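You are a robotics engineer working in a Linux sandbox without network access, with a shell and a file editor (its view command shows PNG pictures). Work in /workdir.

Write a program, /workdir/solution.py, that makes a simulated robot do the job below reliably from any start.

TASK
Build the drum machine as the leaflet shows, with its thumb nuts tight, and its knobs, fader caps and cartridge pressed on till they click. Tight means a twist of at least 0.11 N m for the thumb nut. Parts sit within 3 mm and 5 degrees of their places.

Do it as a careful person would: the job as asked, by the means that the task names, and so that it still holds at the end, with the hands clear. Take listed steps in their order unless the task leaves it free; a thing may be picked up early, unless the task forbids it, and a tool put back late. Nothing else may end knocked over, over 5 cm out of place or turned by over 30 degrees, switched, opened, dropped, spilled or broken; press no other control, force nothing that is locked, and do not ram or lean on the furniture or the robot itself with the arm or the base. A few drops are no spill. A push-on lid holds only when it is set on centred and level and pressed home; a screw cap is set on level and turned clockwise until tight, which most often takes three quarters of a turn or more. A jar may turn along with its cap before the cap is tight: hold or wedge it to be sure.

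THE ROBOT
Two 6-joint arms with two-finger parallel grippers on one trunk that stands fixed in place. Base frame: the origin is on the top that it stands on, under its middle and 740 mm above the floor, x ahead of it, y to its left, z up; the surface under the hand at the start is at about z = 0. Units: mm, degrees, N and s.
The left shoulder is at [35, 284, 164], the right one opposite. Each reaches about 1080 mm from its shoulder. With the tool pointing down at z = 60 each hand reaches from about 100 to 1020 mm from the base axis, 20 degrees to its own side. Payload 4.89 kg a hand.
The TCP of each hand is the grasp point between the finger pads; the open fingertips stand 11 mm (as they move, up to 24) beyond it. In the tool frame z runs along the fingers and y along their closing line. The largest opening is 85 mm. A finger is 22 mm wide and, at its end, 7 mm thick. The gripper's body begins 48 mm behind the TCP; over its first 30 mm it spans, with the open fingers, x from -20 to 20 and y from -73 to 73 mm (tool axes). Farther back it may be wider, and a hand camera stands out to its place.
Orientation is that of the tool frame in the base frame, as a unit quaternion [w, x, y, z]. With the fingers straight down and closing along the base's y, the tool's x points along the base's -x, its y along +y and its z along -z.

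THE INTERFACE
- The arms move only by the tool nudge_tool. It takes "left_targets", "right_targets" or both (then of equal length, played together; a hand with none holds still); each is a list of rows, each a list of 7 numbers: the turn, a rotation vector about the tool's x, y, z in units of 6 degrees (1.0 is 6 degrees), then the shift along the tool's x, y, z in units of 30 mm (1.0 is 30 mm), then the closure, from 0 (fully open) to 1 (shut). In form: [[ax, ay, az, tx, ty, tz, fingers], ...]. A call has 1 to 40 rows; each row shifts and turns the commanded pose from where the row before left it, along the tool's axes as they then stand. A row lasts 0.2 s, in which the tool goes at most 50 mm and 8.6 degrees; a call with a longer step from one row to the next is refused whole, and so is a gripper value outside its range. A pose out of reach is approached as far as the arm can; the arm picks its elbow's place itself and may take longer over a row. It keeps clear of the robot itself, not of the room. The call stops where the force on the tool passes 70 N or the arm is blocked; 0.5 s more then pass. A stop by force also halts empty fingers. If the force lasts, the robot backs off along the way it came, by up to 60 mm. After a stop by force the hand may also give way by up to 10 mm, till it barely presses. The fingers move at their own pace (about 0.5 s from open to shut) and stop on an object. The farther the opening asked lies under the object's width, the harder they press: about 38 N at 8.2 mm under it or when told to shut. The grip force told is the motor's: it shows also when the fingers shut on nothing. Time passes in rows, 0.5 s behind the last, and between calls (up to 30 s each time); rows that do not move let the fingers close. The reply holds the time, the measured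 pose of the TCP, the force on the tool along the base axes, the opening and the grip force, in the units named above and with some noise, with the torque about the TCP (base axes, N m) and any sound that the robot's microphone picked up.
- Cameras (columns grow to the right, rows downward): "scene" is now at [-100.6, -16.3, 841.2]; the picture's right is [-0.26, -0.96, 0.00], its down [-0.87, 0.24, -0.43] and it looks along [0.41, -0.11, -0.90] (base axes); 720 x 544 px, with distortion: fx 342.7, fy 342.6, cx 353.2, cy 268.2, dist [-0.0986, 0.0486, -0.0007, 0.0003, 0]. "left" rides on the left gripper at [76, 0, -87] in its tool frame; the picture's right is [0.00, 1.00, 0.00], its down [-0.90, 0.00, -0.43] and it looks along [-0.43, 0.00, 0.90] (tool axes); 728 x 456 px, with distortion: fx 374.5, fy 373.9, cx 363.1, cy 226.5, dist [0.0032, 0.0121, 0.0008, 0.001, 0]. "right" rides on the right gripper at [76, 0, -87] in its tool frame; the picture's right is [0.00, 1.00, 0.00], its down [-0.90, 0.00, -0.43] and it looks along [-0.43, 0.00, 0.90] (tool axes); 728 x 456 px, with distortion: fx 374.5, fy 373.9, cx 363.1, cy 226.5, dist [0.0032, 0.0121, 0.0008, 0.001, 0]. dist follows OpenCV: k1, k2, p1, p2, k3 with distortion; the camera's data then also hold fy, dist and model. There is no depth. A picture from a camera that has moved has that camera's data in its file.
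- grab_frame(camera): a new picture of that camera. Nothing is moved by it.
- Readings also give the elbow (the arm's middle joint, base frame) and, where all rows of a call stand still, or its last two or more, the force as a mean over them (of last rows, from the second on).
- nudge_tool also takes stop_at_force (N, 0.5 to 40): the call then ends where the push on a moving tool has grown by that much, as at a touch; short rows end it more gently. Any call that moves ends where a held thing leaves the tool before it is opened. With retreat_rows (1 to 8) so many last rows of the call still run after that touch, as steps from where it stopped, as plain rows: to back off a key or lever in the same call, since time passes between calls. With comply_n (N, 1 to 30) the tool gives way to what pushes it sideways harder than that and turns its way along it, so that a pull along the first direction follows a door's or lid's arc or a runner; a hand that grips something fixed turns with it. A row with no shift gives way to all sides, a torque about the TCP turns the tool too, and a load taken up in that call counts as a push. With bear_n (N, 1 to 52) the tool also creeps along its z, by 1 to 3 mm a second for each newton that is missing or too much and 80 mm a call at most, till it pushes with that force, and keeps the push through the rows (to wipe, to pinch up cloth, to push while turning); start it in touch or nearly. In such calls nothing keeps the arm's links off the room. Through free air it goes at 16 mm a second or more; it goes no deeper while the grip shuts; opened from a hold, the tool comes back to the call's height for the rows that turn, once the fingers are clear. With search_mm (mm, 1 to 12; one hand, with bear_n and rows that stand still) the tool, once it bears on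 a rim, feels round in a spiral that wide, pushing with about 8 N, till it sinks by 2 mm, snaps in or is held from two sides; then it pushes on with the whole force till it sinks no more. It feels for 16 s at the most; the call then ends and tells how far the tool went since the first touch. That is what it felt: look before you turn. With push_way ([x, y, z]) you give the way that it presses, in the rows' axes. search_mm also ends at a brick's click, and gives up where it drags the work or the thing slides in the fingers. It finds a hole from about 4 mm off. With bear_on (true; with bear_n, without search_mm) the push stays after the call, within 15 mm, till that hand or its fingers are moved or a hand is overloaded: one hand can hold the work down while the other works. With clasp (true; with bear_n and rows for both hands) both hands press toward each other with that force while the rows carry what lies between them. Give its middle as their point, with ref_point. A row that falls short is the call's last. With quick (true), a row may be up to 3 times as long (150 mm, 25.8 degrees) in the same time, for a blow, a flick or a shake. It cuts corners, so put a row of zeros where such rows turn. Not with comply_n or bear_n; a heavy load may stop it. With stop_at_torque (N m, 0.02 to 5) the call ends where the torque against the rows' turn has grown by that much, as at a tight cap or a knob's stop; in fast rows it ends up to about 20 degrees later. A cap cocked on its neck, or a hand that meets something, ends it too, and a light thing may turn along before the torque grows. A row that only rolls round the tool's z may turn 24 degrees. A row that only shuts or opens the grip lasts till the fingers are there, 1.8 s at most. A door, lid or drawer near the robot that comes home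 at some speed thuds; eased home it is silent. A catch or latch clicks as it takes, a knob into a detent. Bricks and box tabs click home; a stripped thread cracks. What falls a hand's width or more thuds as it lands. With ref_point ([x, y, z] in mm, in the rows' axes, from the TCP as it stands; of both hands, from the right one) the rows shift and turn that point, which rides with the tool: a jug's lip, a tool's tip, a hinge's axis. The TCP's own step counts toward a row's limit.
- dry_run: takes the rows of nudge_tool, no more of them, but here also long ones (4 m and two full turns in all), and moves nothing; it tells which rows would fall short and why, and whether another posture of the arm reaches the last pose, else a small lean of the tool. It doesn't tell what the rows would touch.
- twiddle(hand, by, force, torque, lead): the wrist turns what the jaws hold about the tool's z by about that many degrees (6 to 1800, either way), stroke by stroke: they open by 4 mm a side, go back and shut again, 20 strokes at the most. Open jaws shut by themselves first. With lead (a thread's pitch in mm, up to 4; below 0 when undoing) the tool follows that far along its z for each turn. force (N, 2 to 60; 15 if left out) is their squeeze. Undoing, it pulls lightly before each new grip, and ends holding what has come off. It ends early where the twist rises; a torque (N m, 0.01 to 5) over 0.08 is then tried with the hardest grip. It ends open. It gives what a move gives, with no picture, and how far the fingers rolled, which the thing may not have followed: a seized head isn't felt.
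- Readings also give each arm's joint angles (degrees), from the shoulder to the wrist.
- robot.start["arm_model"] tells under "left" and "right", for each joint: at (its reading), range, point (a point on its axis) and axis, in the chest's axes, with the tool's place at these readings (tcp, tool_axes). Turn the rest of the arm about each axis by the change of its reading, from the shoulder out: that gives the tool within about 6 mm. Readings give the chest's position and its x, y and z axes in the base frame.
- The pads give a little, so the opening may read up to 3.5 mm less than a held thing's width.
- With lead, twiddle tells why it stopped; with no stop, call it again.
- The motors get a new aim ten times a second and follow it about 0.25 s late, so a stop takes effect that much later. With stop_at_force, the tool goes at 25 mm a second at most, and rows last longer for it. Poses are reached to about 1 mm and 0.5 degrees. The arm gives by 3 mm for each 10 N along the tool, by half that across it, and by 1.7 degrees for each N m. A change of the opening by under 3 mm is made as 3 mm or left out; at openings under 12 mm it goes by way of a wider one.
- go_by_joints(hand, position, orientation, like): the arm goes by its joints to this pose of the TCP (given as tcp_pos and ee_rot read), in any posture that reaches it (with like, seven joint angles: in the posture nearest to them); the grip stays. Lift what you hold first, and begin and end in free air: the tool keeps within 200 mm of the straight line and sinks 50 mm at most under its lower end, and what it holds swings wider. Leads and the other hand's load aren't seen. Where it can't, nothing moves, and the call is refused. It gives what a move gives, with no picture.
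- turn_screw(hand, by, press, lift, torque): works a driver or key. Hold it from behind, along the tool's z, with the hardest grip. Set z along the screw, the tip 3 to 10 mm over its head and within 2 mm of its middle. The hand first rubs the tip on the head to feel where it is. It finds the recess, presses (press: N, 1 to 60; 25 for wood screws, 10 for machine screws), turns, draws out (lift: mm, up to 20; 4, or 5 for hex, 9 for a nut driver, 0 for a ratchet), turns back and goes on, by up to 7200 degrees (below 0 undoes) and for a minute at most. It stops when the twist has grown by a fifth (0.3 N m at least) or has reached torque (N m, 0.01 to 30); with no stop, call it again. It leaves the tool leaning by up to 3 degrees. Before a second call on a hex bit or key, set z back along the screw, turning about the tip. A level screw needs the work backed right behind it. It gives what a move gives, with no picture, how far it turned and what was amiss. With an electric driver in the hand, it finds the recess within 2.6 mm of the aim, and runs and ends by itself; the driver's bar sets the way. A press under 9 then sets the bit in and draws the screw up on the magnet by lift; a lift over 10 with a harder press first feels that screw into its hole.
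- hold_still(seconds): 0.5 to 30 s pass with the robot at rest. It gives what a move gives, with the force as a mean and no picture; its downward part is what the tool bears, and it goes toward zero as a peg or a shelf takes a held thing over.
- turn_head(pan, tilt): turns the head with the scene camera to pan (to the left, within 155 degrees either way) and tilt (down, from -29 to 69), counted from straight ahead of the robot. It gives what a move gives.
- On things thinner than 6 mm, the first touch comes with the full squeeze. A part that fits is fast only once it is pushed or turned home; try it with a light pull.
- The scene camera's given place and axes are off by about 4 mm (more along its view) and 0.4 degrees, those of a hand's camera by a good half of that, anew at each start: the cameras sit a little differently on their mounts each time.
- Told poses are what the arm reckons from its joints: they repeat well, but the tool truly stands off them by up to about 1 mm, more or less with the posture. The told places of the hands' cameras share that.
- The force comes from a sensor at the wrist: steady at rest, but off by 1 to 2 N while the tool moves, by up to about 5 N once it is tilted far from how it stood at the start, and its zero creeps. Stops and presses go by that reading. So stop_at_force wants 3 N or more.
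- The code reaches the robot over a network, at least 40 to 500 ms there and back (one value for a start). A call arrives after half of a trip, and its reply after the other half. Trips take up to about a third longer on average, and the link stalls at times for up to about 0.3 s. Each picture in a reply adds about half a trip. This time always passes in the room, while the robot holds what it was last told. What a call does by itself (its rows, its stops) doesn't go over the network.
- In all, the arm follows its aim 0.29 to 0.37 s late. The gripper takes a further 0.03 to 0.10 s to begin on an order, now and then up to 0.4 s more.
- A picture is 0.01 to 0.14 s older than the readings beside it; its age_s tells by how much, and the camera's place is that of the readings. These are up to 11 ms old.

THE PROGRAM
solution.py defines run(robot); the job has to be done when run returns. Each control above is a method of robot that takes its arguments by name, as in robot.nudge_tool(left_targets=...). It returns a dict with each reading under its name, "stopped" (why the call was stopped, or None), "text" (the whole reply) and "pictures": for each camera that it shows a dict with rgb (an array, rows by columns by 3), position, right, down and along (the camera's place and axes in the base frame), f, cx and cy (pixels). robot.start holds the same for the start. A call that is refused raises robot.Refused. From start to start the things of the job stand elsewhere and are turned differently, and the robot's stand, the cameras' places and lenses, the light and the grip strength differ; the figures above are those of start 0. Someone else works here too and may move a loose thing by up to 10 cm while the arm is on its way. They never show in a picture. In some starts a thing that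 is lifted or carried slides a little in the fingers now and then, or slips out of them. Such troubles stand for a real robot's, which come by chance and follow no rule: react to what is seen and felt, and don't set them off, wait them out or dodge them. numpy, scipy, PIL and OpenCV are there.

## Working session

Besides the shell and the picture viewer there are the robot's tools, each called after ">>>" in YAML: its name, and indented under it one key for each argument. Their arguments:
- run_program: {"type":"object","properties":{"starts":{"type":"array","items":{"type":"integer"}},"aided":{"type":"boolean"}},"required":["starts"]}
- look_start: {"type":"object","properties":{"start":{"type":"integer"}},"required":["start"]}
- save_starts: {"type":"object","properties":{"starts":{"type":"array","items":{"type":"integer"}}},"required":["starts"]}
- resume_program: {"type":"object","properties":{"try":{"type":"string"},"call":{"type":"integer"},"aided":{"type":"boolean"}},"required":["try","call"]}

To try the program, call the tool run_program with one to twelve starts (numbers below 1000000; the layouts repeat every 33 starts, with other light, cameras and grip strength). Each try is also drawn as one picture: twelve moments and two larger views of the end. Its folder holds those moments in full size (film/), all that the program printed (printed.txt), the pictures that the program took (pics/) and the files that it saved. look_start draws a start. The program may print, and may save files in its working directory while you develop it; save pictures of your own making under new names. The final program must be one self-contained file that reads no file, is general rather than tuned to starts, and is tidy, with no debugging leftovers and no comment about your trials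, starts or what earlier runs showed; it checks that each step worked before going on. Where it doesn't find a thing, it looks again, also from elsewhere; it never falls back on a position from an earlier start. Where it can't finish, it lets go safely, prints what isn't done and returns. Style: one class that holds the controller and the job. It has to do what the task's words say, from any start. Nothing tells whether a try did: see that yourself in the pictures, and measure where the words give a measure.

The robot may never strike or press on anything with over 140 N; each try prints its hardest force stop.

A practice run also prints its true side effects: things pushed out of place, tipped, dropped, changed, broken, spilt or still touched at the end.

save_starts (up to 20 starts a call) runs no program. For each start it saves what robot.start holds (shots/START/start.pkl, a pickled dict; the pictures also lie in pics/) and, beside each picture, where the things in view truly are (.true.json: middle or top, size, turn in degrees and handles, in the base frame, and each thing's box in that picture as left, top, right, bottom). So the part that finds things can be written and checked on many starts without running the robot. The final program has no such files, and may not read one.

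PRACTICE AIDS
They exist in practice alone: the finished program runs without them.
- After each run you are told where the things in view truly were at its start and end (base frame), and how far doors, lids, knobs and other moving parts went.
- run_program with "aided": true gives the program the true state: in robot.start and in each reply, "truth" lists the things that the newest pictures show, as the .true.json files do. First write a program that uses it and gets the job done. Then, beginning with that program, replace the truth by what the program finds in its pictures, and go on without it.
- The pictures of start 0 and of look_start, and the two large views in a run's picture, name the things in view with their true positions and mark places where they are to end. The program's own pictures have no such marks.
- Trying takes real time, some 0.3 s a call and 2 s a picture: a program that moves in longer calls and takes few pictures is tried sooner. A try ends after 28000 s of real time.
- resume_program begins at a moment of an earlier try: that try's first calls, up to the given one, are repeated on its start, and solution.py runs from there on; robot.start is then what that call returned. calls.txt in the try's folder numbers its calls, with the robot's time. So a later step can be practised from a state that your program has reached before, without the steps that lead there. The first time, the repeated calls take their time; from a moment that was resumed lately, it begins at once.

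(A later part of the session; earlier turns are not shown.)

View /workdir/runs/051_start178/film.png

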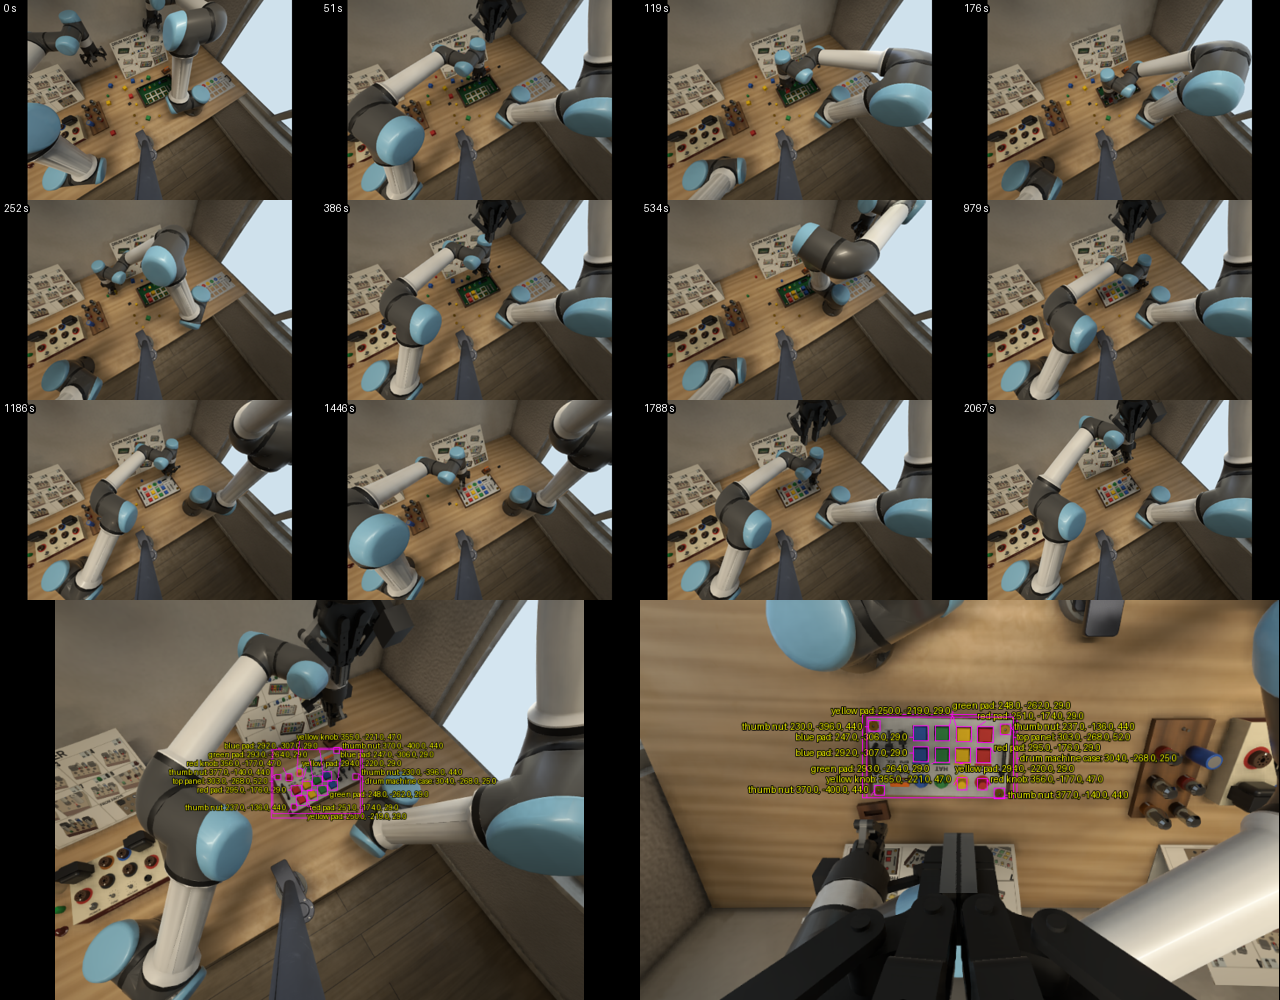

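```bash
cd /workdir && cat > s1.py <<'E'
import sys,glob,cv2,numpy as np
def sheet(items,out,cols=4,s=.55):
    ims=[]
    for st,n in items:
        f=glob.glob(f'runs/051_start{st}/pics/{n:03d}_*.png')[0]
        im=cv2.imread(f);im=(255*(im/255.)**.7).astype(np.uint8);im=cv2.resize(im,None,fx=s,fy=s,interpolation=cv2.INTER_AREA)
        cv2.putText(im,f"{st} {f.split('/')[-1][:-4]}",(5,20),0,.6,(255,255,255),2);ims.append(im)
    ims+=[ims[0]*0]*(-len(ims)%cols)
    cv2.imwrite(out,np.vstack([np.hstack(ims[i:i+cols]) for i in range(0,len(ims),cols)]))
sheet([(178,n) for n in (116,124,126,133,178,187,190,205,534,548,554,572,580,603,627,659,663,667,669,675)],'view/a.png')
sheet([(183,n) for n in (303,309,334,342,345,354,357,359,361,373,376,378,380,391,394,398,415,418,437,440,444,447,454,474)],'view/b.png')
sheet([(172,n) for n in (552,558,581,607)]+[(173,n) for n in (449,456,459,468,474,522,537,546)]+[(175,n) for n in (204,213,223,230,481,496,503,516,519,525,533,548)],'view/c.png')
E
python s1.py
```

```text
(no output)
```

View /workdir/view/a.png

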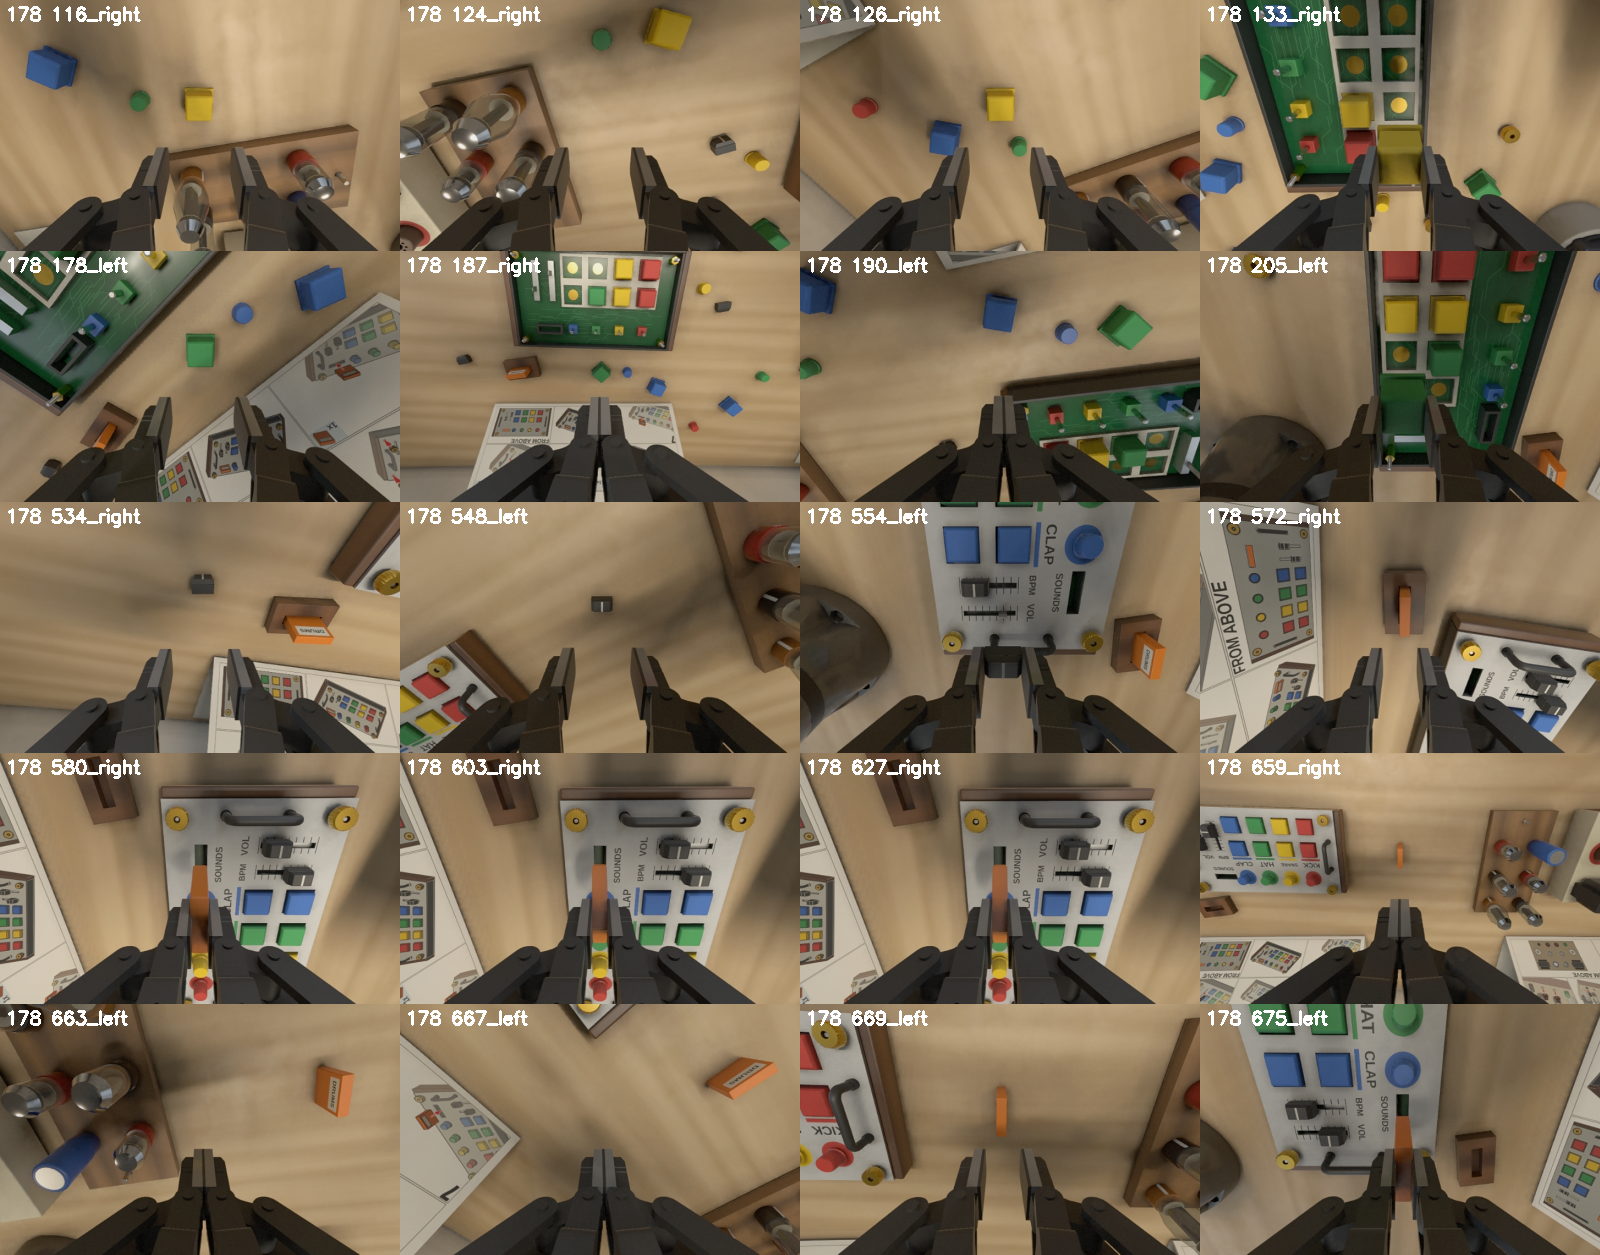

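View /workdir/view/b.png

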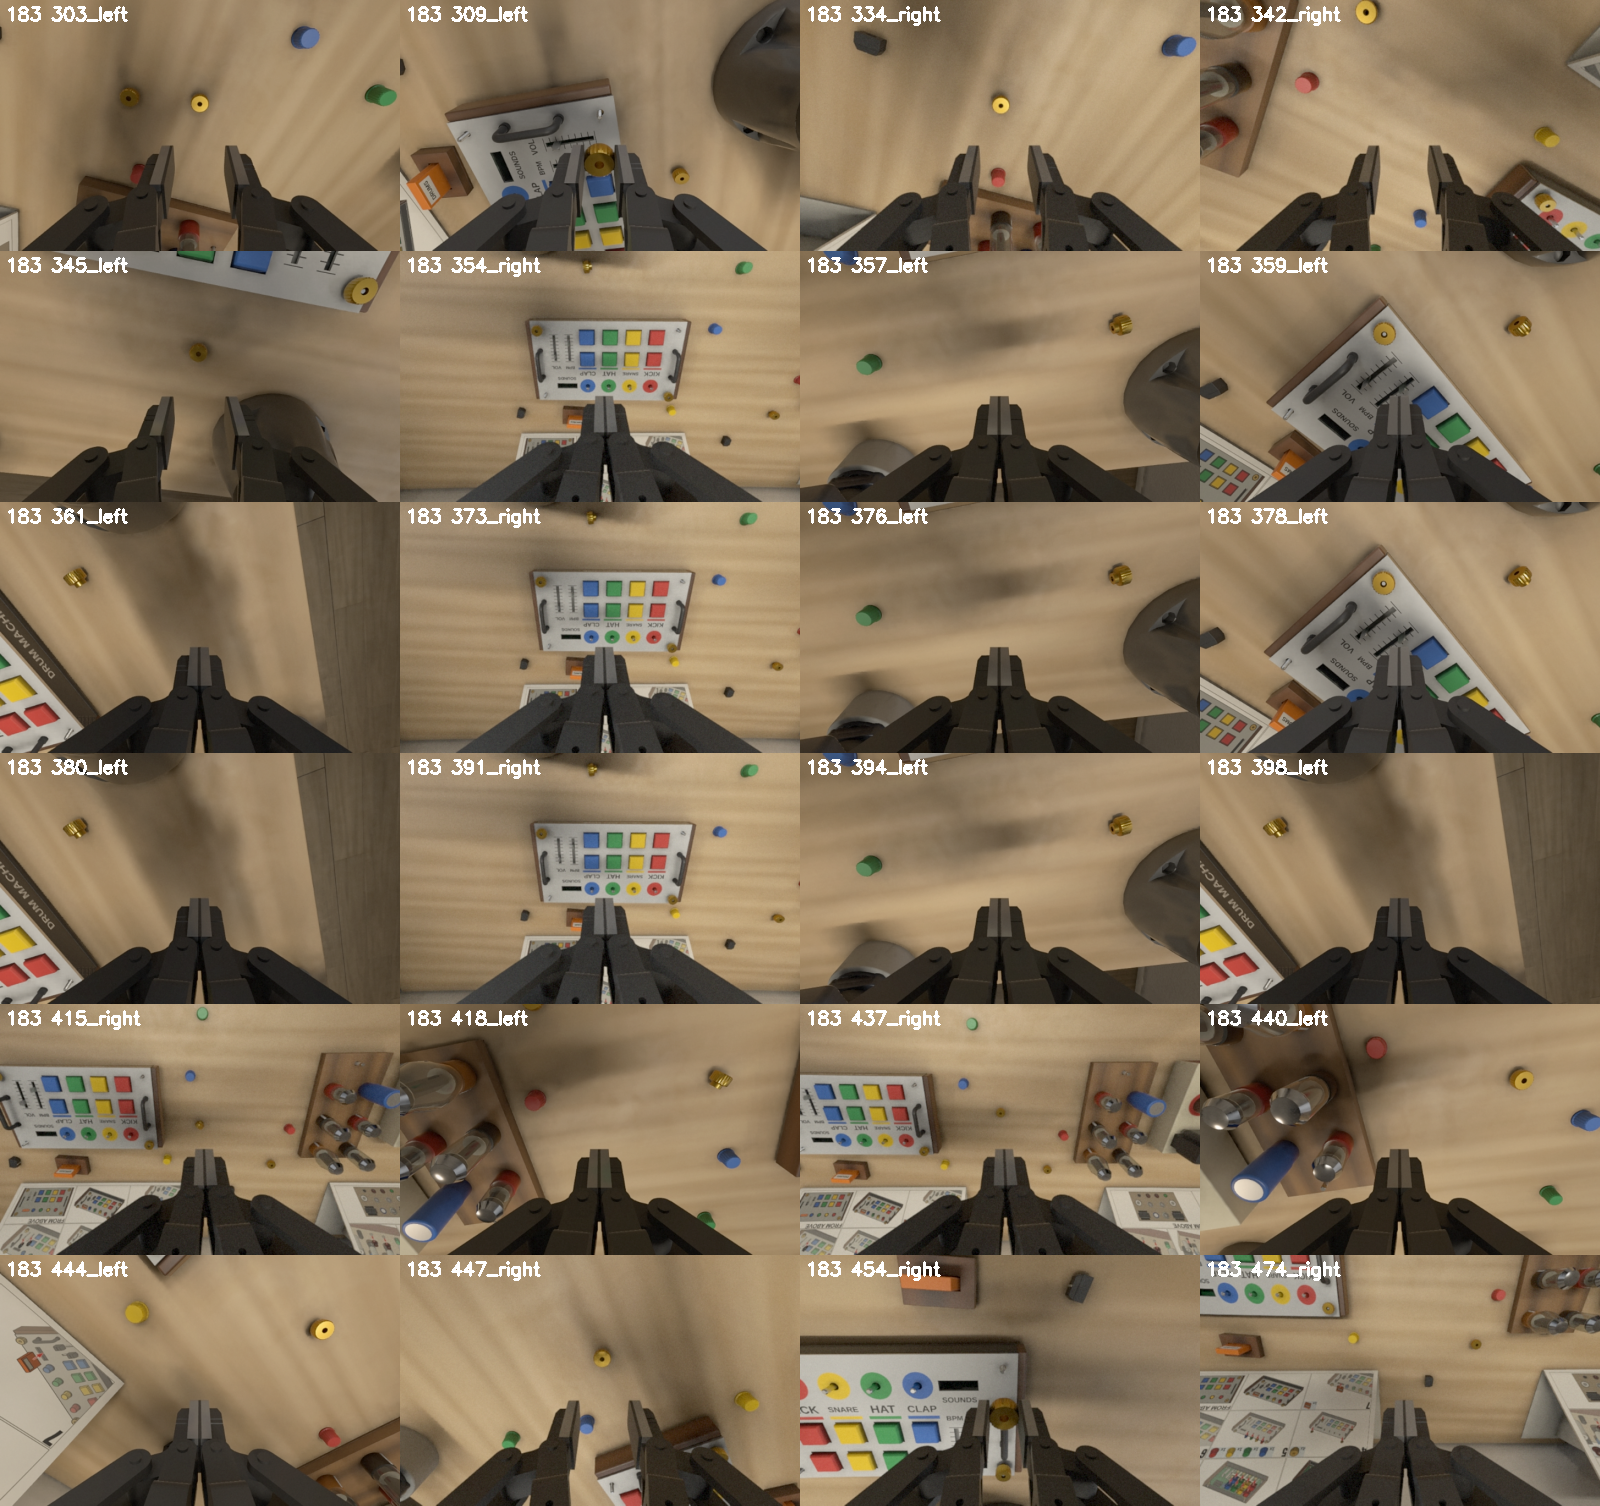

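View /workdir/view/c.png

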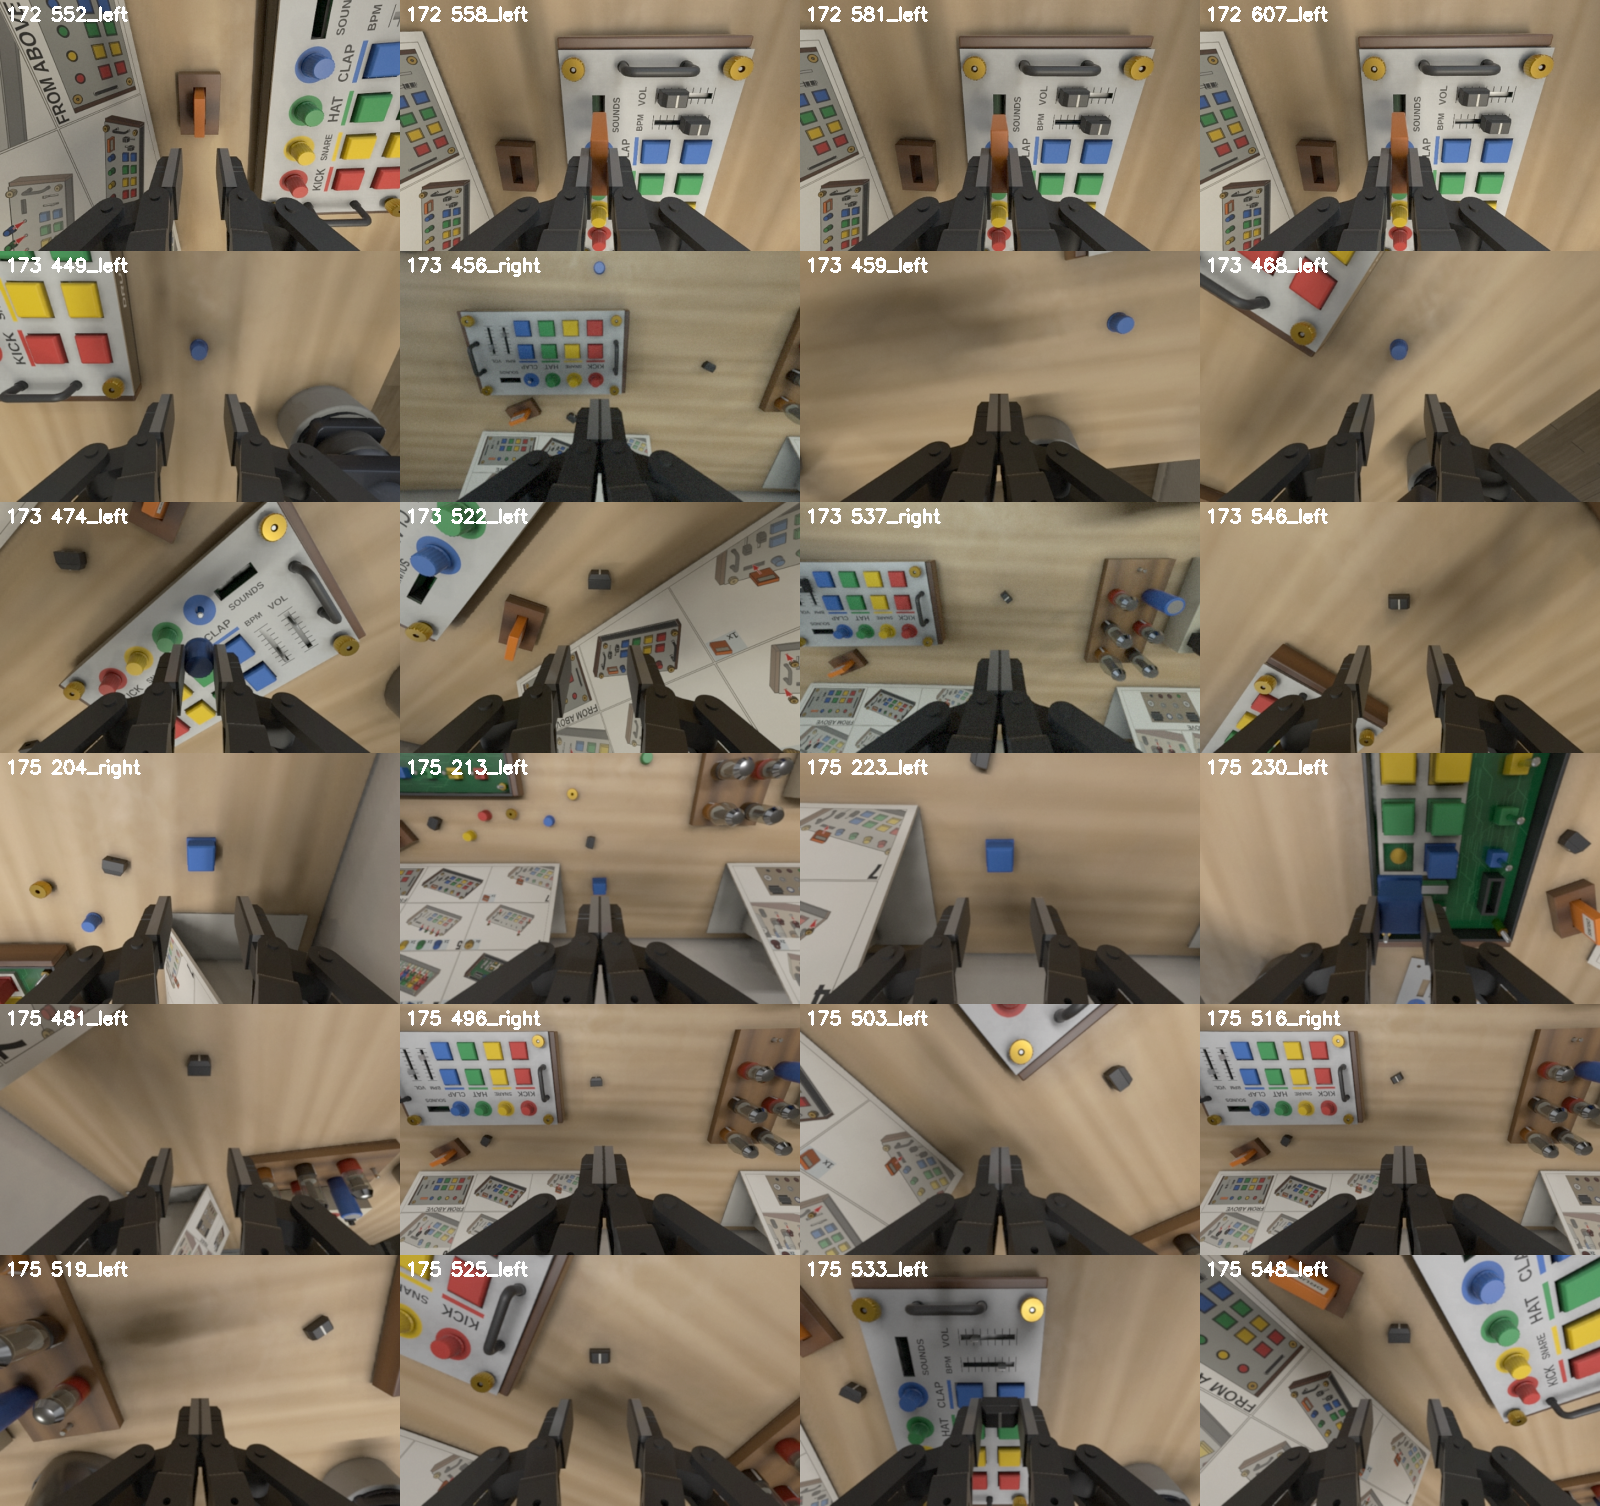

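```bash
cd /workdir && wc -l src/*.py && grep -n "def " src/[e-g]_*.py | head -120 && cat src/x_debug.py
```

```text
   173 src/a_geom.py
    60 src/b_body.py
   250 src/c_see.py
   244 src/d_kit.py
   445 src/e_room.py
   328 src/f_robot.py
   451 src/g_job.py
   109 src/x_debug.py
  2060 total
src/e_room.py:15:def cells(points):
src/e_room.py:19:def bare_table(view):
src/e_room.py:26:def stamp(blocks):
src/e_room.py:34:def spread_out(heights, margin):
src/e_room.py:39:def unexplained(bare, known_blocks):
src/e_room.py:46:def other_work(bare, known_blocks):
src/e_room.py:54:def table_end(bare):
src/e_room.py:60:def map_room(bare, clutter, blocks, known_blocks):
src/e_room.py:73:def filled(blocks, count=5):
src/e_room.py:81:def hand_points(opening):
src/e_room.py:86:def arm_points(hand, pose):
src/e_room.py:96:def bulk(hand, pose, opening):
src/e_room.py:100:def crowding(room, points):
src/e_room.py:115:def other_hand(hand):
src/e_room.py:119:def reach_cost(hand, poses, margin=2):
src/e_room.py:129:def clearance(hand, pose, other):
src/e_room.py:135:def leg_through_air(hand, start, goal, room, other):
src/e_room.py:155:def way_through_air(hand, start, goal, room, other):
src/e_room.py:167:def free_spots(room):
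src/e_room.py:193:def alike(kind, pose):
src/e_room.py:198:def nearest_alike(kind, pose, other):
src/e_room.py:206:def grip_at(pose, width, cost, play=4):
src/e_room.py:211:def upright_grips(kind, tilts=(0, -12, 12, -24, 24, -36), back=0.0):
src/e_room.py:223:def tumbled_grips(kind, pose, slants=(0, -15, 15, -25, 25)):
src/e_room.py:239:def rough_grips(part):
src/e_room.py:254:def set_down_poses(kind, spots, attitude=STANDING, cost=0.0):
src/e_room.py:260:def tipped_poses(kind, spots, grip, tips):
src/e_room.py:267:def placed(pose, blocks):
src/e_room.py:271:def part_blocks(part):
src/e_room.py:276:def beside_base(pose):
src/e_room.py:280:def stand_off(pose):
src/e_room.py:285:def above(pose):
src/e_room.py:289:def eye_above(pose):
src/e_room.py:294:def pose_cost(hand, pose, opening, room):
src/e_room.py:304:def plan_carry(part, grips, goals, room, idle=(), sweep=(0,)):
src/e_room.py:310:    def cost_at(hand, pose, opening):
src/e_room.py:335:def cheapest(plans):
src/e_room.py:339:def with_onward_costs(kind, goals, room, extra):
src/e_room.py:341:    def onward(pose):
src/e_room.py:349:def plan_standing_up(part, room, idle):
src/e_room.py:386:def lies_flat(panel):
src/e_room.py:390:def panel_ways(start, end):
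src/e_room.py:404:def panel_body(pose):
src/e_room.py:408:def panel_way_cost(hand, grip, way, room):
src/e_room.py:427:def plan_panel(start, end, room):
src/f_robot.py:15:    def __init__(self, robot):
src/f_robot.py:27:    def tool(self, hand):
src/f_robot.py:33:    def width(self, hand):
src/f_robot.py:36:    def listen(self, reading):
src/f_robot.py:40:    def move(self, hand, poses, opening=None, step=45.0, angle=8.0, **options):
src/f_robot.py:57:    def is_at(self, hand, pose, tolerance):
src/f_robot.py:60:    def grip(self, hand, opening):
src/f_robot.py:63:    def feel(self, hand, goal, force=6.0, slack=0.0, step=5.0):
src/f_robot.py:77:    def line_up(self, hand, goal):
src/f_robot.py:88:    def rise(self, hand, height=CARRY):
src/f_robot.py:92:    def parked(self):
src/f_robot.py:95:    def make_way(self, hand, poses, loads=()):
src/f_robot.py:106:    def turn_back(self, hand, way, **pace):
src/f_robot.py:110:    def fly(self, hand, goal, opening=None):
src/f_robot.py:123:    def travel(self, hand, goal, opening=None, then=()):
src/f_robot.py:134:    def look(self, hand):
src/f_robot.py:143:    def fitted_blocks(self):
src/f_robot.py:146:    def blocks(self, without=None, parts=True):
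src/f_robot.py:153:    def room(self, without=None):
src/f_robot.py:156:    def parts_in(self, view):
src/f_robot.py:163:    def take_stock(self, view):
src/f_robot.py:182:    def scout(self, hand, x, y, yaw):
src/f_robot.py:194:    def lookouts(self, near):
src/f_robot.py:196:        def distance(place):
src/f_robot.py:203:    def search(self, find, near=()):
src/f_robot.py:212:    def locate_case(self):
src/f_robot.py:216:    def find_case(self, view, held=()):
src/f_robot.py:230:    def calibrate(self, hand):
src/f_robot.py:247:    def without_known(self, view, colour):
src/f_robot.py:261:    def floor_at(self, spot):
src/f_robot.py:270:    def odd_spots(self, view, kind, colour):
src/f_robot.py:281:    def views_round(self, spot):
src/f_robot.py:286:        def sides_for(hand):
src/f_robot.py:302:    def inspect(self, kind, colour, spot):
src/f_robot.py:314:    def find_fallen(self, kind, colour, point):
src/g_job.py:4:    def plan_part(self, part, seat):
src/g_job.py:9:        def direct(part):
src/g_job.py:29:    def take(self, plan):
src/g_job.py:45:    def pick_up(self, plan):
src/g_job.py:60:    def forget(self, part):
src/g_job.py:63:    def grasp(self, plan, pose):
src/g_job.py:74:    def holds(self, plan):
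src/g_job.py:79:    def let_go(self, plan):
src/g_job.py:83:    def bring(self, plan, goal):
src/g_job.py:89:    def set_down(self, plan, goal=None):
src/g_job.py:112:    def recover(self, kind, colour, point):
src/g_job.py:141:    def hover(self, plan):
src/g_job.py:145:        def measure(height):
src/g_job.py:160:    def bear(self, hand, force, **options):
src/g_job.py:165:    def insert(self, plan):
src/g_job.py:169:        def height():
src/g_job.py:182:    def twiddle(self, hand, turns, **options):
src/g_job.py:188:    def screw_down(self, plan):
src/g_job.py:199:    def touch_top(self, plan):
src/g_job.py:211:    def make_fast(self, plan):
src/g_job.py:225:    def take_off(self, plan, excess):
src/g_job.py:238:    def fell_on_seat(self, plan):
src/g_job.py:243:    def put_on(self, plan):
src/g_job.py:266:    def fit_part(self, kind, colour, seat):
src/g_job.py:267:        def known():
src/g_job.py:270:        def best_plan():
src/g_job.py:297:    def find_panel(self, view):
src/g_job.py:304:    def panel_in_hand(self, plan):
src/g_job.py:313:    def take_panel(self, plan):
src/g_job.py:335:    def carry_panel(self, plan, *legs):
src/g_job.py:340:    def lay_panel(self, plan):
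src/g_job.py:353:    def leave_panel(self, plan):
src/g_job.py:363:    def move_panel(self, plan):
src/g_job.py:375:    def fit_panel(self):
src/g_job.py:377:        def best_plan():
src/g_job.py:404:    def survey(self):
src/g_job.py:416:    def steps(self):
src/g_job.py:429:    def clear_away(self):
src/g_job.py:437:    def build(self):
src/g_job.py:450:def run(robot):


import pickle, zlib, base64, time, traceback, sys
np.set_printoptions(suppress=True, precision=1, linewidth=200)
LOG=open('log.txt','w')
def log(*a): print(*[round(float(x),1) if isinstance(x,float) else x for x in a],file=LOG,flush=True)
def six(T): return np.r_[T[:3,3],rotvec(turn(z=-heading(T))@T)[:2],heading(T)]
def tsix(T): return six(T@DOWN)
class Spy:
    def __init__(s,r,n): s.r=r; s.n=n; s.start=r.start; s.Refused=r.Refused; s.last={}
    def __getattr__(s,k):
        f=getattr(s.r,k)
        def g(**a):
            s.n+=1; r=f(**a); s.last=r
            o={k:(round(float(v),2) if isinstance(v,float) else v) for k,v in a.items() if not k.endswith('targets')}
            h='left' if 'left_targets' in a or a.get('hand')=='left' else 'right'
            o.pop('push_way',0);o.pop('hand',0)
            if k!='grab_frame':
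                st=r.get('stopped') or ''
                odd=(st and 'changed by as much' not in st and 'two sides' not in st and 'torque asked' not in st) or r.get('heard','snap')!='snap' or 'leant' in r['text'] or 'would meet' in r['text']
                known=[a+b for a in HANDS for b in ('_tcp_pos','_ee_rot','_wrist_force','_moment','_width','_gripper_force','_joint angles','_elbow',"_mean force"," joints allow a turn about the tool's z of")]+['stopped','text','clock','chest position','chest axes','head pan, tilt','truth','pictures']
                log('  !#%d'%s.n if odd else '   .%d'%s.n,k[:5],h[0],o or '',r[h+'_tcp_pos'],'F',r[h+'_wrist_force'],'w',r[h+'_width'],st[:130] if odd else st[-0:60].replace('the force on the tool','')[:45],{k[-40:]:str(v)[:120] for k,v in r.items() if k not in known and not k.startswith(('stopped in','stops so','hardest'))} or '')
            return r
        return g
class Debug(DrumMachineBuilder):
    def __init__(s,robot):
        st=pickle.loads(zlib.decompress(base64.b64decode(STATE))) if STATE else None
        super().__init__(Spy(robot,st['n'] if st else 0))
        s.step=0;s.rec=0
        if st: vars(s).update(st['vars']); s.sounds='';s.mount={h:s.mount.get(h,MOUNT) for h in HANDS}
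    def checkpoint(s,name):
        v={k:x for k,x in vars(s).items() if k!='robot' and not callable(x)};v['reading']={k:x for k,x in v['reading'].items() if k!='pictures'}
        open('state_%s.b64'%name,'wb').write(base64.b64encode(zlib.compress(pickle.dumps(dict(n=s.robot.n,vars=v)))))
    def look(s,hand):
        v=super().look(hand);s.view=None
        d={k:x for k,x in vars(v).items() if k in('pose','lens','dist','tool')}
        d.update(rgb=v.rgb.astype(np.uint8),hand=hand,width=s.width(hand),wood=list(s.tints[hand][:-1]),case=s.case,panel=s.panel,fitted=s.fitted,truth=s.robot.last.get('truth'),plan=getattr(s,'plan',None),held=s.held is not None,loose=s.loose)
        pickle.dump(d,open('v%04d.pkl'%s.robot.n,'wb'));log('   .%d look'%s.robot.n,hand[0])
        p=s.held
        if p is not None and hasattr(p,'part'):
            f=fit_edges(v,placed(inverse(p.grip),SHAPES[p.part.kind]),v.tool,[1.5,0.3,3.0,0.2,1.5,0.2],(14,8,5,3,2,2),paint=paint_of(v,p.part.colour));d=inverse(v.tool)@f.pose
            log('  held #%d'%s.robot.n,p.part.kind,d[:3,3],rotvec(d),'%.2f %d'%(f.share,f.count),[(np.round(apply(inverse(v.tool@inverse(p.grip)),t['centre'])-[0,0,t['size'][2]/2*(t['tilt']<30)],1),t['tilt']) for t in s.robot.last.get('truth',[]) if p.part.kind in t['name'] and t['centre'][2]>75])
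        return v
    def take(s,plan):
        s.plan=plan
        log(' take #%d'%s.robot.n,plan.part.colour,plan.part.kind,plan.hand,six(plan.part.pose),'cost %.0f'%plan.cost,'' if plan.seat is not None else 'RELAY %s'%tsix(plan.goal@plan.grip),'tool',tsix(plan.part.pose@plan.grip)[3:])
        r=super().take(plan)
        if not r: log('  !take FAILED #%d'%s.robot.n,s.width(plan.hand),'seen',plan.part.seen,six(plan.part.pose))
        return r
    def holds(s,plan):
        was=s.held;r=super().holds(plan)
        if was is not None and not r: log('  !LOST #%d'%s.robot.n,s.width(plan.hand),tsix(s.tool(plan.hand)))
        return r
    def inspect(s,kind,colour,spot):
        n=s.robot.n;p=super().inspect(kind,colour,spot);T=[(t['centre'],t['tilt']) for t in s.robot.last.get('truth',[]) if kind in t['name'] and np.hypot(*np.subtract(t['centre'],spot)[:2])<25]
        log('  !inspect #%d-%d'%(n,s.robot.n),colour,kind,spot,p and (corners_of(kind,p.pose).mean(0),'tilt %.0f low %.1f'%(np.degrees(np.arccos(p.pose[2,2])),corners_of(kind,p.pose)[:,2].min())),T);return p
    def recover(s,*a):
        s.rec+=1;r=super().recover(*a);s.rec-=1;log('  !recover #%d'%s.robot.n,r,'t=%.0f cpu=%.0f'%(s.reading['clock'],time.process_time()));return r
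    def pick_up(s,plan):
        super().pick_up(plan)
        if s.rec: log('  !pick_up #%d'%s.robot.n,plan.hand,s.held is not None,'w',s.width(plan.hand),plan.width,'cost %.0f'%plan.cost,'lean %.0f -> %.0f'%(lean(plan.part.pose@plan.grip),lean(plan.goal@plan.grip)),'goal tilt %.0f'%np.degrees(np.arccos(plan.goal[2,2])))
    def insert(s,plan):
        n=s.robot.n;r=super().insert(plan);d=s.tool(plan.hand)-s.case@plan.seat@plan.grip
        log('  %sinsert #%d'%('' if r else '!',s.robot.n),plan.part.kind,r,d[:3,3],s.sounds,'case',six(s.case)[[0,1,2,5]]);return r
    def make_fast(s,plan):
        r=super().make_fast(plan);log('  %sfast #%d'%('' if r[0] else '!',s.robot.n),plan.part.kind,r[0],r[1],s.sounds);return r
    def fell_on_seat(s,plan):
        n=s.robot.n;r=super().fell_on_seat(plan)
        if s.robot.n>n: log('  !fell_on_seat #%d'%s.robot.n,r,s.tool(plan.hand)[2,3])
        return r
    def scout(s,*a):
        super().scout(*a)
        if s.step: log('  !scout #%d'%s.robot.n,a[0],np.array(a[1:]))
    def find_case(s,*a):
        b=s.case;r=super().find_case(*a)
        if s.step and (not r or max(apart(b,s.case))>4): log('  !case #%d'%s.robot.n,r,six(b),six(s.case))
        return r
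    def take_panel(s,plan):
        s.plan=None;log(' panel #%d'%s.robot.n,plan.hand,six(s.panel),'cost %.0f'%plan.cost,tsix(plan.grip));r=super().take_panel(plan)
        if not r: log('  !take_panel FAILED #%d'%s.robot.n)
        return r
    def leave_panel(s,plan):
        super().leave_panel(plan);d=s.panel is not None and six(inverse(s.case)@s.panel)
        log('  %sleave_panel #%d'%('' if d is not False and abs(d[2]-34)<3 and np.hypot(*d[:2])<3 else '!',s.robot.n),d,s.panel is not None and six(s.panel),[(t['centre'],t['yaw'],t['tilt']) for t in s.robot.last.get('truth',[]) if 'panel' in t['name']])
    def panel_in_hand(s,plan):
        g=super().panel_in_hand(plan)
        log('  panel in hand #%d'%s.robot.n,None if g is None else (tsix(plan.grip),six(inverse(s.case)@g)),[(t['centre'],t['yaw'],t['tilt']) for t in s.robot.last.get('truth',[]) if 'panel' in t['name']])
        return g
    def calibrate(s,hand):
        super().calibrate(hand);d=inverse(MOUNT)@s.mount[hand];log(' mount',hand,d[:3,3],rotvec(d)*10)
    def fly(s,hand,goal,*k):
        r=super().fly(hand,goal,*k)
        if not r: log('  !fly FAILED #%d'%s.robot.n,hand,tsix(goal),tsix(s.tool(hand)))
        return r
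    def survey(s):
        super().survey();log(' survey',six(s.case),s.panel is not None and six(s.panel),{k:sum(p.kind==k for p in s.loose) for k in KINDS})
    def steps(s):
        def wrap(i,name,f):
            def g():
                s.step=i;s.checkpoint('%02d'%i)
                log('== %d %s #%d t=%.0f cpu=%.0f'%(i,name,s.robot.n,s.reading['clock'],time.process_time()));f()
            return g
        return [(name,wrap(i,name,f)) for i,(name,f) in enumerate(super().steps()) if s.step<=i<UNTIL]
def run(robot):
    s=Debug(robot)
    try: script(s)
    except Exception: log('  !CRASH',traceback.format_exc());print('CRASH')
    s.step+=1;s.checkpoint('last');log('END #%d t=%.0f'%(s.robot.n,s.reading['clock']))
def script(s): s.build()
```

```bash
cd /workdir && sed -n 1,296p src/g_job.py
```

```text
    # ------------------------------------------------------------ carrying a part

    def plan_part(self, part, seat):
        """A plan that takes the part to its seat or, where that is better, first to a free spot on the table."""
        room, kind = self.room(without=part), part.kind
        goals, idle = [(goal, 0) for goal in alike(kind, self.case @ seat)], self.parked()

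        def direct(part):
            if kind == "nut":
                return (plan_carry(part, upright_grips(kind, [0]), goals, room, idle, (0, 40, 80, 120, 160))
                        or plan_carry(part, upright_grips(kind, [0]), goals, room, idle, (0, 40)))
            return plan_carry(part, upright_grips(kind), goals, room, idle)

        if lean(part.pose) > 30:
            return plan_standing_up(part, room, idle)
        plan = direct(part)
        if plan is not None:
            plan.seat = inverse(self.case) @ plan.goal
        if plan is None or plan.cost > 20:
            grips = upright_grips(kind) + upright_grips(kind, (-12, 12, -24, 24, -36), 5)
            relay = plan_carry(part, grips, set_down_poses(kind, free_spots(room)), room, idle)
            onward = relay and direct(SimpleNamespace(pose=relay.goal, failed=[]))
            if onward:
                relay.cost += onward.cost + 15
                return cheapest([plan, relay])
        return plan

    def take(self, plan):
        """Looks at the part from close by and picks it up; tells whether it is in the hand."""
        hand, part, opening = plan.hand, plan.part, plan.width + 12
        before, kind, part.seen = part.pose, part.kind, False
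        if self.travel(hand, above(before @ plan.grip), opening, [before @ plan.grip]):
            self.take_stock(self.look(hand))
        if part.seen and part.kind == kind:
            pick, (distance, angle) = part.pose @ plan.grip, apart(before, part.pose)
            if distance > 8 or angle > 15 or pose_cost(hand, pick, opening, self.room(part)) > plan.pick_cost + 15:
                return False
            self.pick_up(plan)
        part.failed.append(eye_above(before @ plan.grip))
        if self.held is not None or len(part.failed) > 3:
            self.forget(part)
        return self.held is not None

    def pick_up(self, plan):
        """Goes down to the part from above it and lifts it, unless it is fast on the machine."""
        hand, pick = plan.hand, plan.part.pose @ plan.grip
        off = stand_off(pick)
        down = self.move(hand, [at_height(off, CARRY - 25)]) and self.feel(hand, off)
        if down and (off is pick or self.feel(hand, pick)):
            on_machine = (self.floor_at(plan.part.pose[:3, 3]) or 0) > PANEL_THICKNESS
            if self.grasp(plan, plan.part.pose) and on_machine:
                lifted = raised(self.aim[hand], 10)
                if not (self.feel(hand, lifted, 4) or self.feel(hand, lifted, 4)):
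                    self.let_go(plan)
        if off is not pick:
            self.move(hand, [at_height(off, self.aim[hand][2, 3] + 20)], step=10.0)
        self.rise(hand)

    def forget(self, part):
        self.loose = [other for other in self.loose if other is not part]

    def grasp(self, plan, pose):
        """Shuts the fingers on the thing at this pose; opens them again if it is not between them."""
        opening = self.opening[plan.hand]
        plan.grip = inverse(pose) @ self.tool(plan.hand)
        plan.grip[:3, 3] -= plan.grip[:3, 1] * (plan.grip[:3, 1] @ plan.grip[:3, 3])
        self.grip(plan.hand, 0)
        self.held = plan
        if not self.holds(plan):
            self.grip(plan.hand, opening)
        return self.held is not None

    def holds(self, plan):
        if not -plan.play < self.width(plan.hand) - plan.width < 2:
            self.held = None
        return self.held is not None

    def let_go(self, plan):
        self.grip(plan.hand, plan.width + 6)
        self.held = None

    def bring(self, plan, goal):
        """Carries the held part to above goal; tells whether it got there."""
        pose = goal @ plan.grip
        arrived = self.holds(plan) and self.travel(plan.hand, at_height(pose, CARRY), then=[pose])
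        return self.holds(plan) and arrived

    def set_down(self, plan, goal=None):
        """Sets the held part on the table, at goal or else where it can; tells whether it was not lost on the way."""
        hand, part = plan.hand, plan.part
        for _ in range(4):
            if goal is None:
                room = self.room()
                goals = [pose for pose, _ in tipped_poses(part.kind, free_spots(room), plan.grip, (0, -90, 90, 180))]
                goal = min(goals, key=lambda pose: pose_cost(hand, pose @ plan.grip, plan.width + 6, room))
            pose = goal @ plan.grip
            if self.bring(plan, goal) and self.move(hand, [raised(pose, 65)]):
                self.feel(hand, raised(pose, -1), slack=4)
            held, down = self.holds(plan), self.tool(hand)[2, 3] < pose[2, 3] + max(9, 0.4 * length_of(part.kind))
            if held and down:
                self.let_go(plan)
                part.pose, part.scale, part.failed = goal if lean(goal) > 45 else levelled(goal), 0.0, []
                self.loose.append(part)
            self.rise(hand)
            if down or not held:
                return held
            self.clutter |= stamp(placed(goal, SHAPES[part.kind])) > 0
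            goal = None
        raise RuntimeError(f"the {part.colour} {part.kind} could not be set down")

    def recover(self, kind, colour, point):
        """Finds a part that has gone astray near a point and stands it on the table; tells whether that worked."""
        failed = []
        for _ in range(8):
            part = self.find_fallen(kind, colour, point)
            if part is None:
                break
            on_table = corners_of(kind, part.pose)[:, 2].min() < 4 and self.floor_at(part.pose[:3, 3]) == 0
            if on_table and part.pose[2, 2] > 0.9:
                part.pose = levelled(part.pose)
                self.loose.append(part)
                return True
            part.failed = failed
            plan = plan_standing_up(part, self.room(), self.parked())
            if plan is None:
                break
            pick = part.pose @ plan.grip
            if self.travel(plan.hand, above(pick), plan.width + 12, [pick]):
                self.pick_up(plan)
            failed = [*failed[-3:], eye_above(pick)]
            if self.held is not None:
                self.set_down(plan, plan.goal)
                self.forget(part)
                failed = []
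            point = self.aim[plan.hand][:2, 3]
        return False

    # ------------------------------------------------------------ fitting a part

    def hover(self, plan):
        """Brings the held part over its seat and measures the case from there or higher up; tells if that worked."""
        hand = plan.hand

        def measure(height):
            self.rise(hand, height)
            held = placed(self.tool(hand) @ inverse(plan.grip), SHAPES[plan.part.kind])
            return self.find_case(self.look(hand), held)

        for _ in range(3):
            before = self.case
            if not (self.bring(plan, before @ plan.seat) and (measure(0) or measure(300))):
                break
            if max(apart(before, self.case)) < 6:
                return True
            if pose_cost(hand, self.case @ plan.seat @ plan.grip, plan.width + 6, self.room()) > 150:
                break
        return False

    def bear(self, hand, force, **options):
        """Presses straight down."""
        way = [float(value) for value in -self.aim[hand][2, :3]]
        self.move(hand, [self.aim[hand]] * 5, bear_n=force, push_way=way, **options)

    def insert(self, plan):
        """Feels the held part into its fit; tells whether it went in."""
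        hand, rule, goal = plan.hand, KINDS[plan.part.kind], self.case @ plan.seat @ plan.grip

        def height():
            return self.tool(hand)[2, 3] - goal[2, 3] - rule.rest

        self.move(hand, [at_height(goal, CARRY - 20)])
        if not self.line_up(hand, raised(goal, rule.rim + 12)):
            return False
        self.feel(hand, raised(self.aim[hand], -rule.rim - 15), 5, slack=rule.rest + 6)
        if not self.holds(plan) or (height() < 2.5 and not rule.snaps):
            return self.holds(plan)
        self.bear(hand, 25 if rule.snaps else 8, search_mm=3)
        sank = "snap" in self.sounds or "two sides" in (self.reading["stopped"] or "")
        return self.holds(plan) and (sank or height() < (7 if plan.part.kind == "pad" else 2.5))

    def twiddle(self, hand, turns, **options):
        """Turns a nut clockwise, or back, for as many strokes as one call takes; gives by how many turns."""
        self.listen(self.robot.twiddle(hand=hand, by=360 * turns, lead=float(np.copysign(PITCH, turns)), **options))
        self.aim[hand], self.opening[hand] = self.tool(hand), self.width(hand)
        return abs(float(self.reading.get("fingers rolled", 0))) / 360

    def screw_down(self, plan):
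        """Turns the nut on its stud till it is tight; where the fingers slip, a lower twist that is enough will do."""
        hand, turns = plan.hand, 0.0
        self.line_up(hand, at_height(self.tool(hand), (self.case @ plan.seat @ plan.grip)[2, 3] + KINDS["nut"].rest))
        for limit, torque in ((7.2, 0.2), (8.0, 0.16), (8.8, 0.14)):
            while turns < limit - 0.1:
                turns += max(0.3, self.twiddle(hand, min(5.0, limit - turns), torque=torque))
                if "torque asked" in (self.reading["stopped"] or ""):
                    return True
        return False

    def touch_top(self, plan):
        """Sets the shut fingertips on the part and gives how far its top stands over where it belongs."""
        hand, top = plan.hand, length_of(plan.part.kind)
        pose = self.aim[hand].copy()
        pose[:3, 3] = apply(self.case @ plan.seat, [0, 0, top]) - tip_reach(0) * pose[:3, 2]
        pose = raised(pose, 11 * np.sin(np.radians(lean(pose))))
        over = max(pose[2, 3] + 20, self.aim[hand][2, 3] + 3)
        self.move(hand, [at_height(self.aim[hand], over + 2), at_height(pose, over)], step=15.0)
        self.grip(hand, 0)
        self.feel(hand, raised(pose, -6), 4, slack=8)
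        return self.tool(hand)[2, 3] - pose[2, 3]

    def make_fast(self, plan):
        """Lets go of the part and screws or presses it home; gives whether it is home, and how high it stands."""
        kind = plan.part.kind
        self.let_go(plan)
        fast = kind != "nut" or self.screw_down(plan)
        self.let_go(plan)
        excess = self.touch_top(plan)
        if KINDS[kind].snaps:
            if -4 < excess < 9 and (excess > 1 or "snap" not in self.sounds):
                self.bear(plan.hand, 32)
                excess = self.touch_top(plan)
            fast = "snap" in self.sounds
        return fast and -4 < excess < 2, excess

    def take_off(self, plan, excess):
        """Takes a part that is not home off its fit again; tells whether it is in the hand."""
        hand, pose = plan.hand, raised(self.case @ plan.seat, max(excess, 0))
        self.move(hand, [raised(self.aim[hand], 10)])
        self.travel(hand, at_height(pose @ plan.grip, CARRY), plan.width + (6 if excess < 2 else 10))
        if self.line_up(hand, pose @ plan.grip) and self.grasp(plan, pose) and plan.part.kind == "nut":
            turns = max(excess, 0) / PITCH
            while turns < 7.5:
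                turns += max(0.3, self.twiddle(hand, max(-5.0, turns - 7.6), force=25))
            self.grip(hand, 0)
        self.move(hand, [raised(self.aim[hand], 25)], step=5.0)
        return self.holds(plan)

    def fell_on_seat(self, plan):
        """Feels whether a part that has slipped out right over its seat has dropped onto it."""
        aside = np.linalg.norm((self.aim[plan.hand] - self.case @ plan.seat @ plan.grip)[:2, 3])
        return aside < 15 and not self.holds(plan) and self.touch_top(plan) > KINDS[plan.part.kind].rest - 4.5

    def put_on(self, plan):
        """Takes the held part to its seat on the machine and makes it fast; tells whether that worked.

        A pad that has dropped into its well feels the same on any side, so it is taken out again to be looked at."""
        for _ in range(3):
            self.sounds = ""
            over = self.hover(plan)
            went_in = over and self.insert(plan)
            fell = not went_in and self.fell_on_seat(plan)
            if went_in or fell:
                home, excess = self.make_fast(plan)
                if home and (went_in or plan.part.kind != "pad"):
                    self.rise(plan.hand)
                    self.fitted.append(SimpleNamespace(kind=plan.part.kind, colour=plan.part.colour, pose=plan.seat))
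                    return True
                self.take_off(plan, excess)
            self.rise(plan.hand)
            if fell or not over:
                break
        if self.holds(plan):
            self.set_down(plan)
        return False

    def fit_part(self, kind, colour, seat):
        def known():
            return [part for part in self.loose if (part.kind, part.colour) == (kind, colour)]

        def best_plan():
            return (cheapest(self.plan_part(part, seat) for part in known() if lean(part.pose) < 30)
                    or cheapest(self.plan_part(part, seat) for part in known() if lean(part.pose) >= 30))

        last, vain_searches = [], 0
        for _ in range(14):
            self.locate_case()
            plan = self.search(best_plan, [part.pose[:2, 3] for part in known()] + last)
            if plan is None:
                vain_searches += 1
                for part in known():
                    self.forget(part)
                if vain_searches > 2 or not self.recover(kind, colour, (last or [self.case[:2, 3]])[0]):
                    raise RuntimeError(f"no {colour} {kind} was found that a hand can carry")
                continue
            taken = self.take(plan)
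            if taken and plan.seat is not None and self.put_on(plan):
                return
            astray = taken and (plan.seat is not None or not self.set_down(plan, plan.goal))
            last = [self.aim[plan.hand][:2, 3]]
            if astray:
                self.forget(plan.part)
                self.recover(kind, colour, last[0])
        raise RuntimeError(f"the {colour} {kind} did not go on")

    # ------------------------------------------------------------ the panel
```

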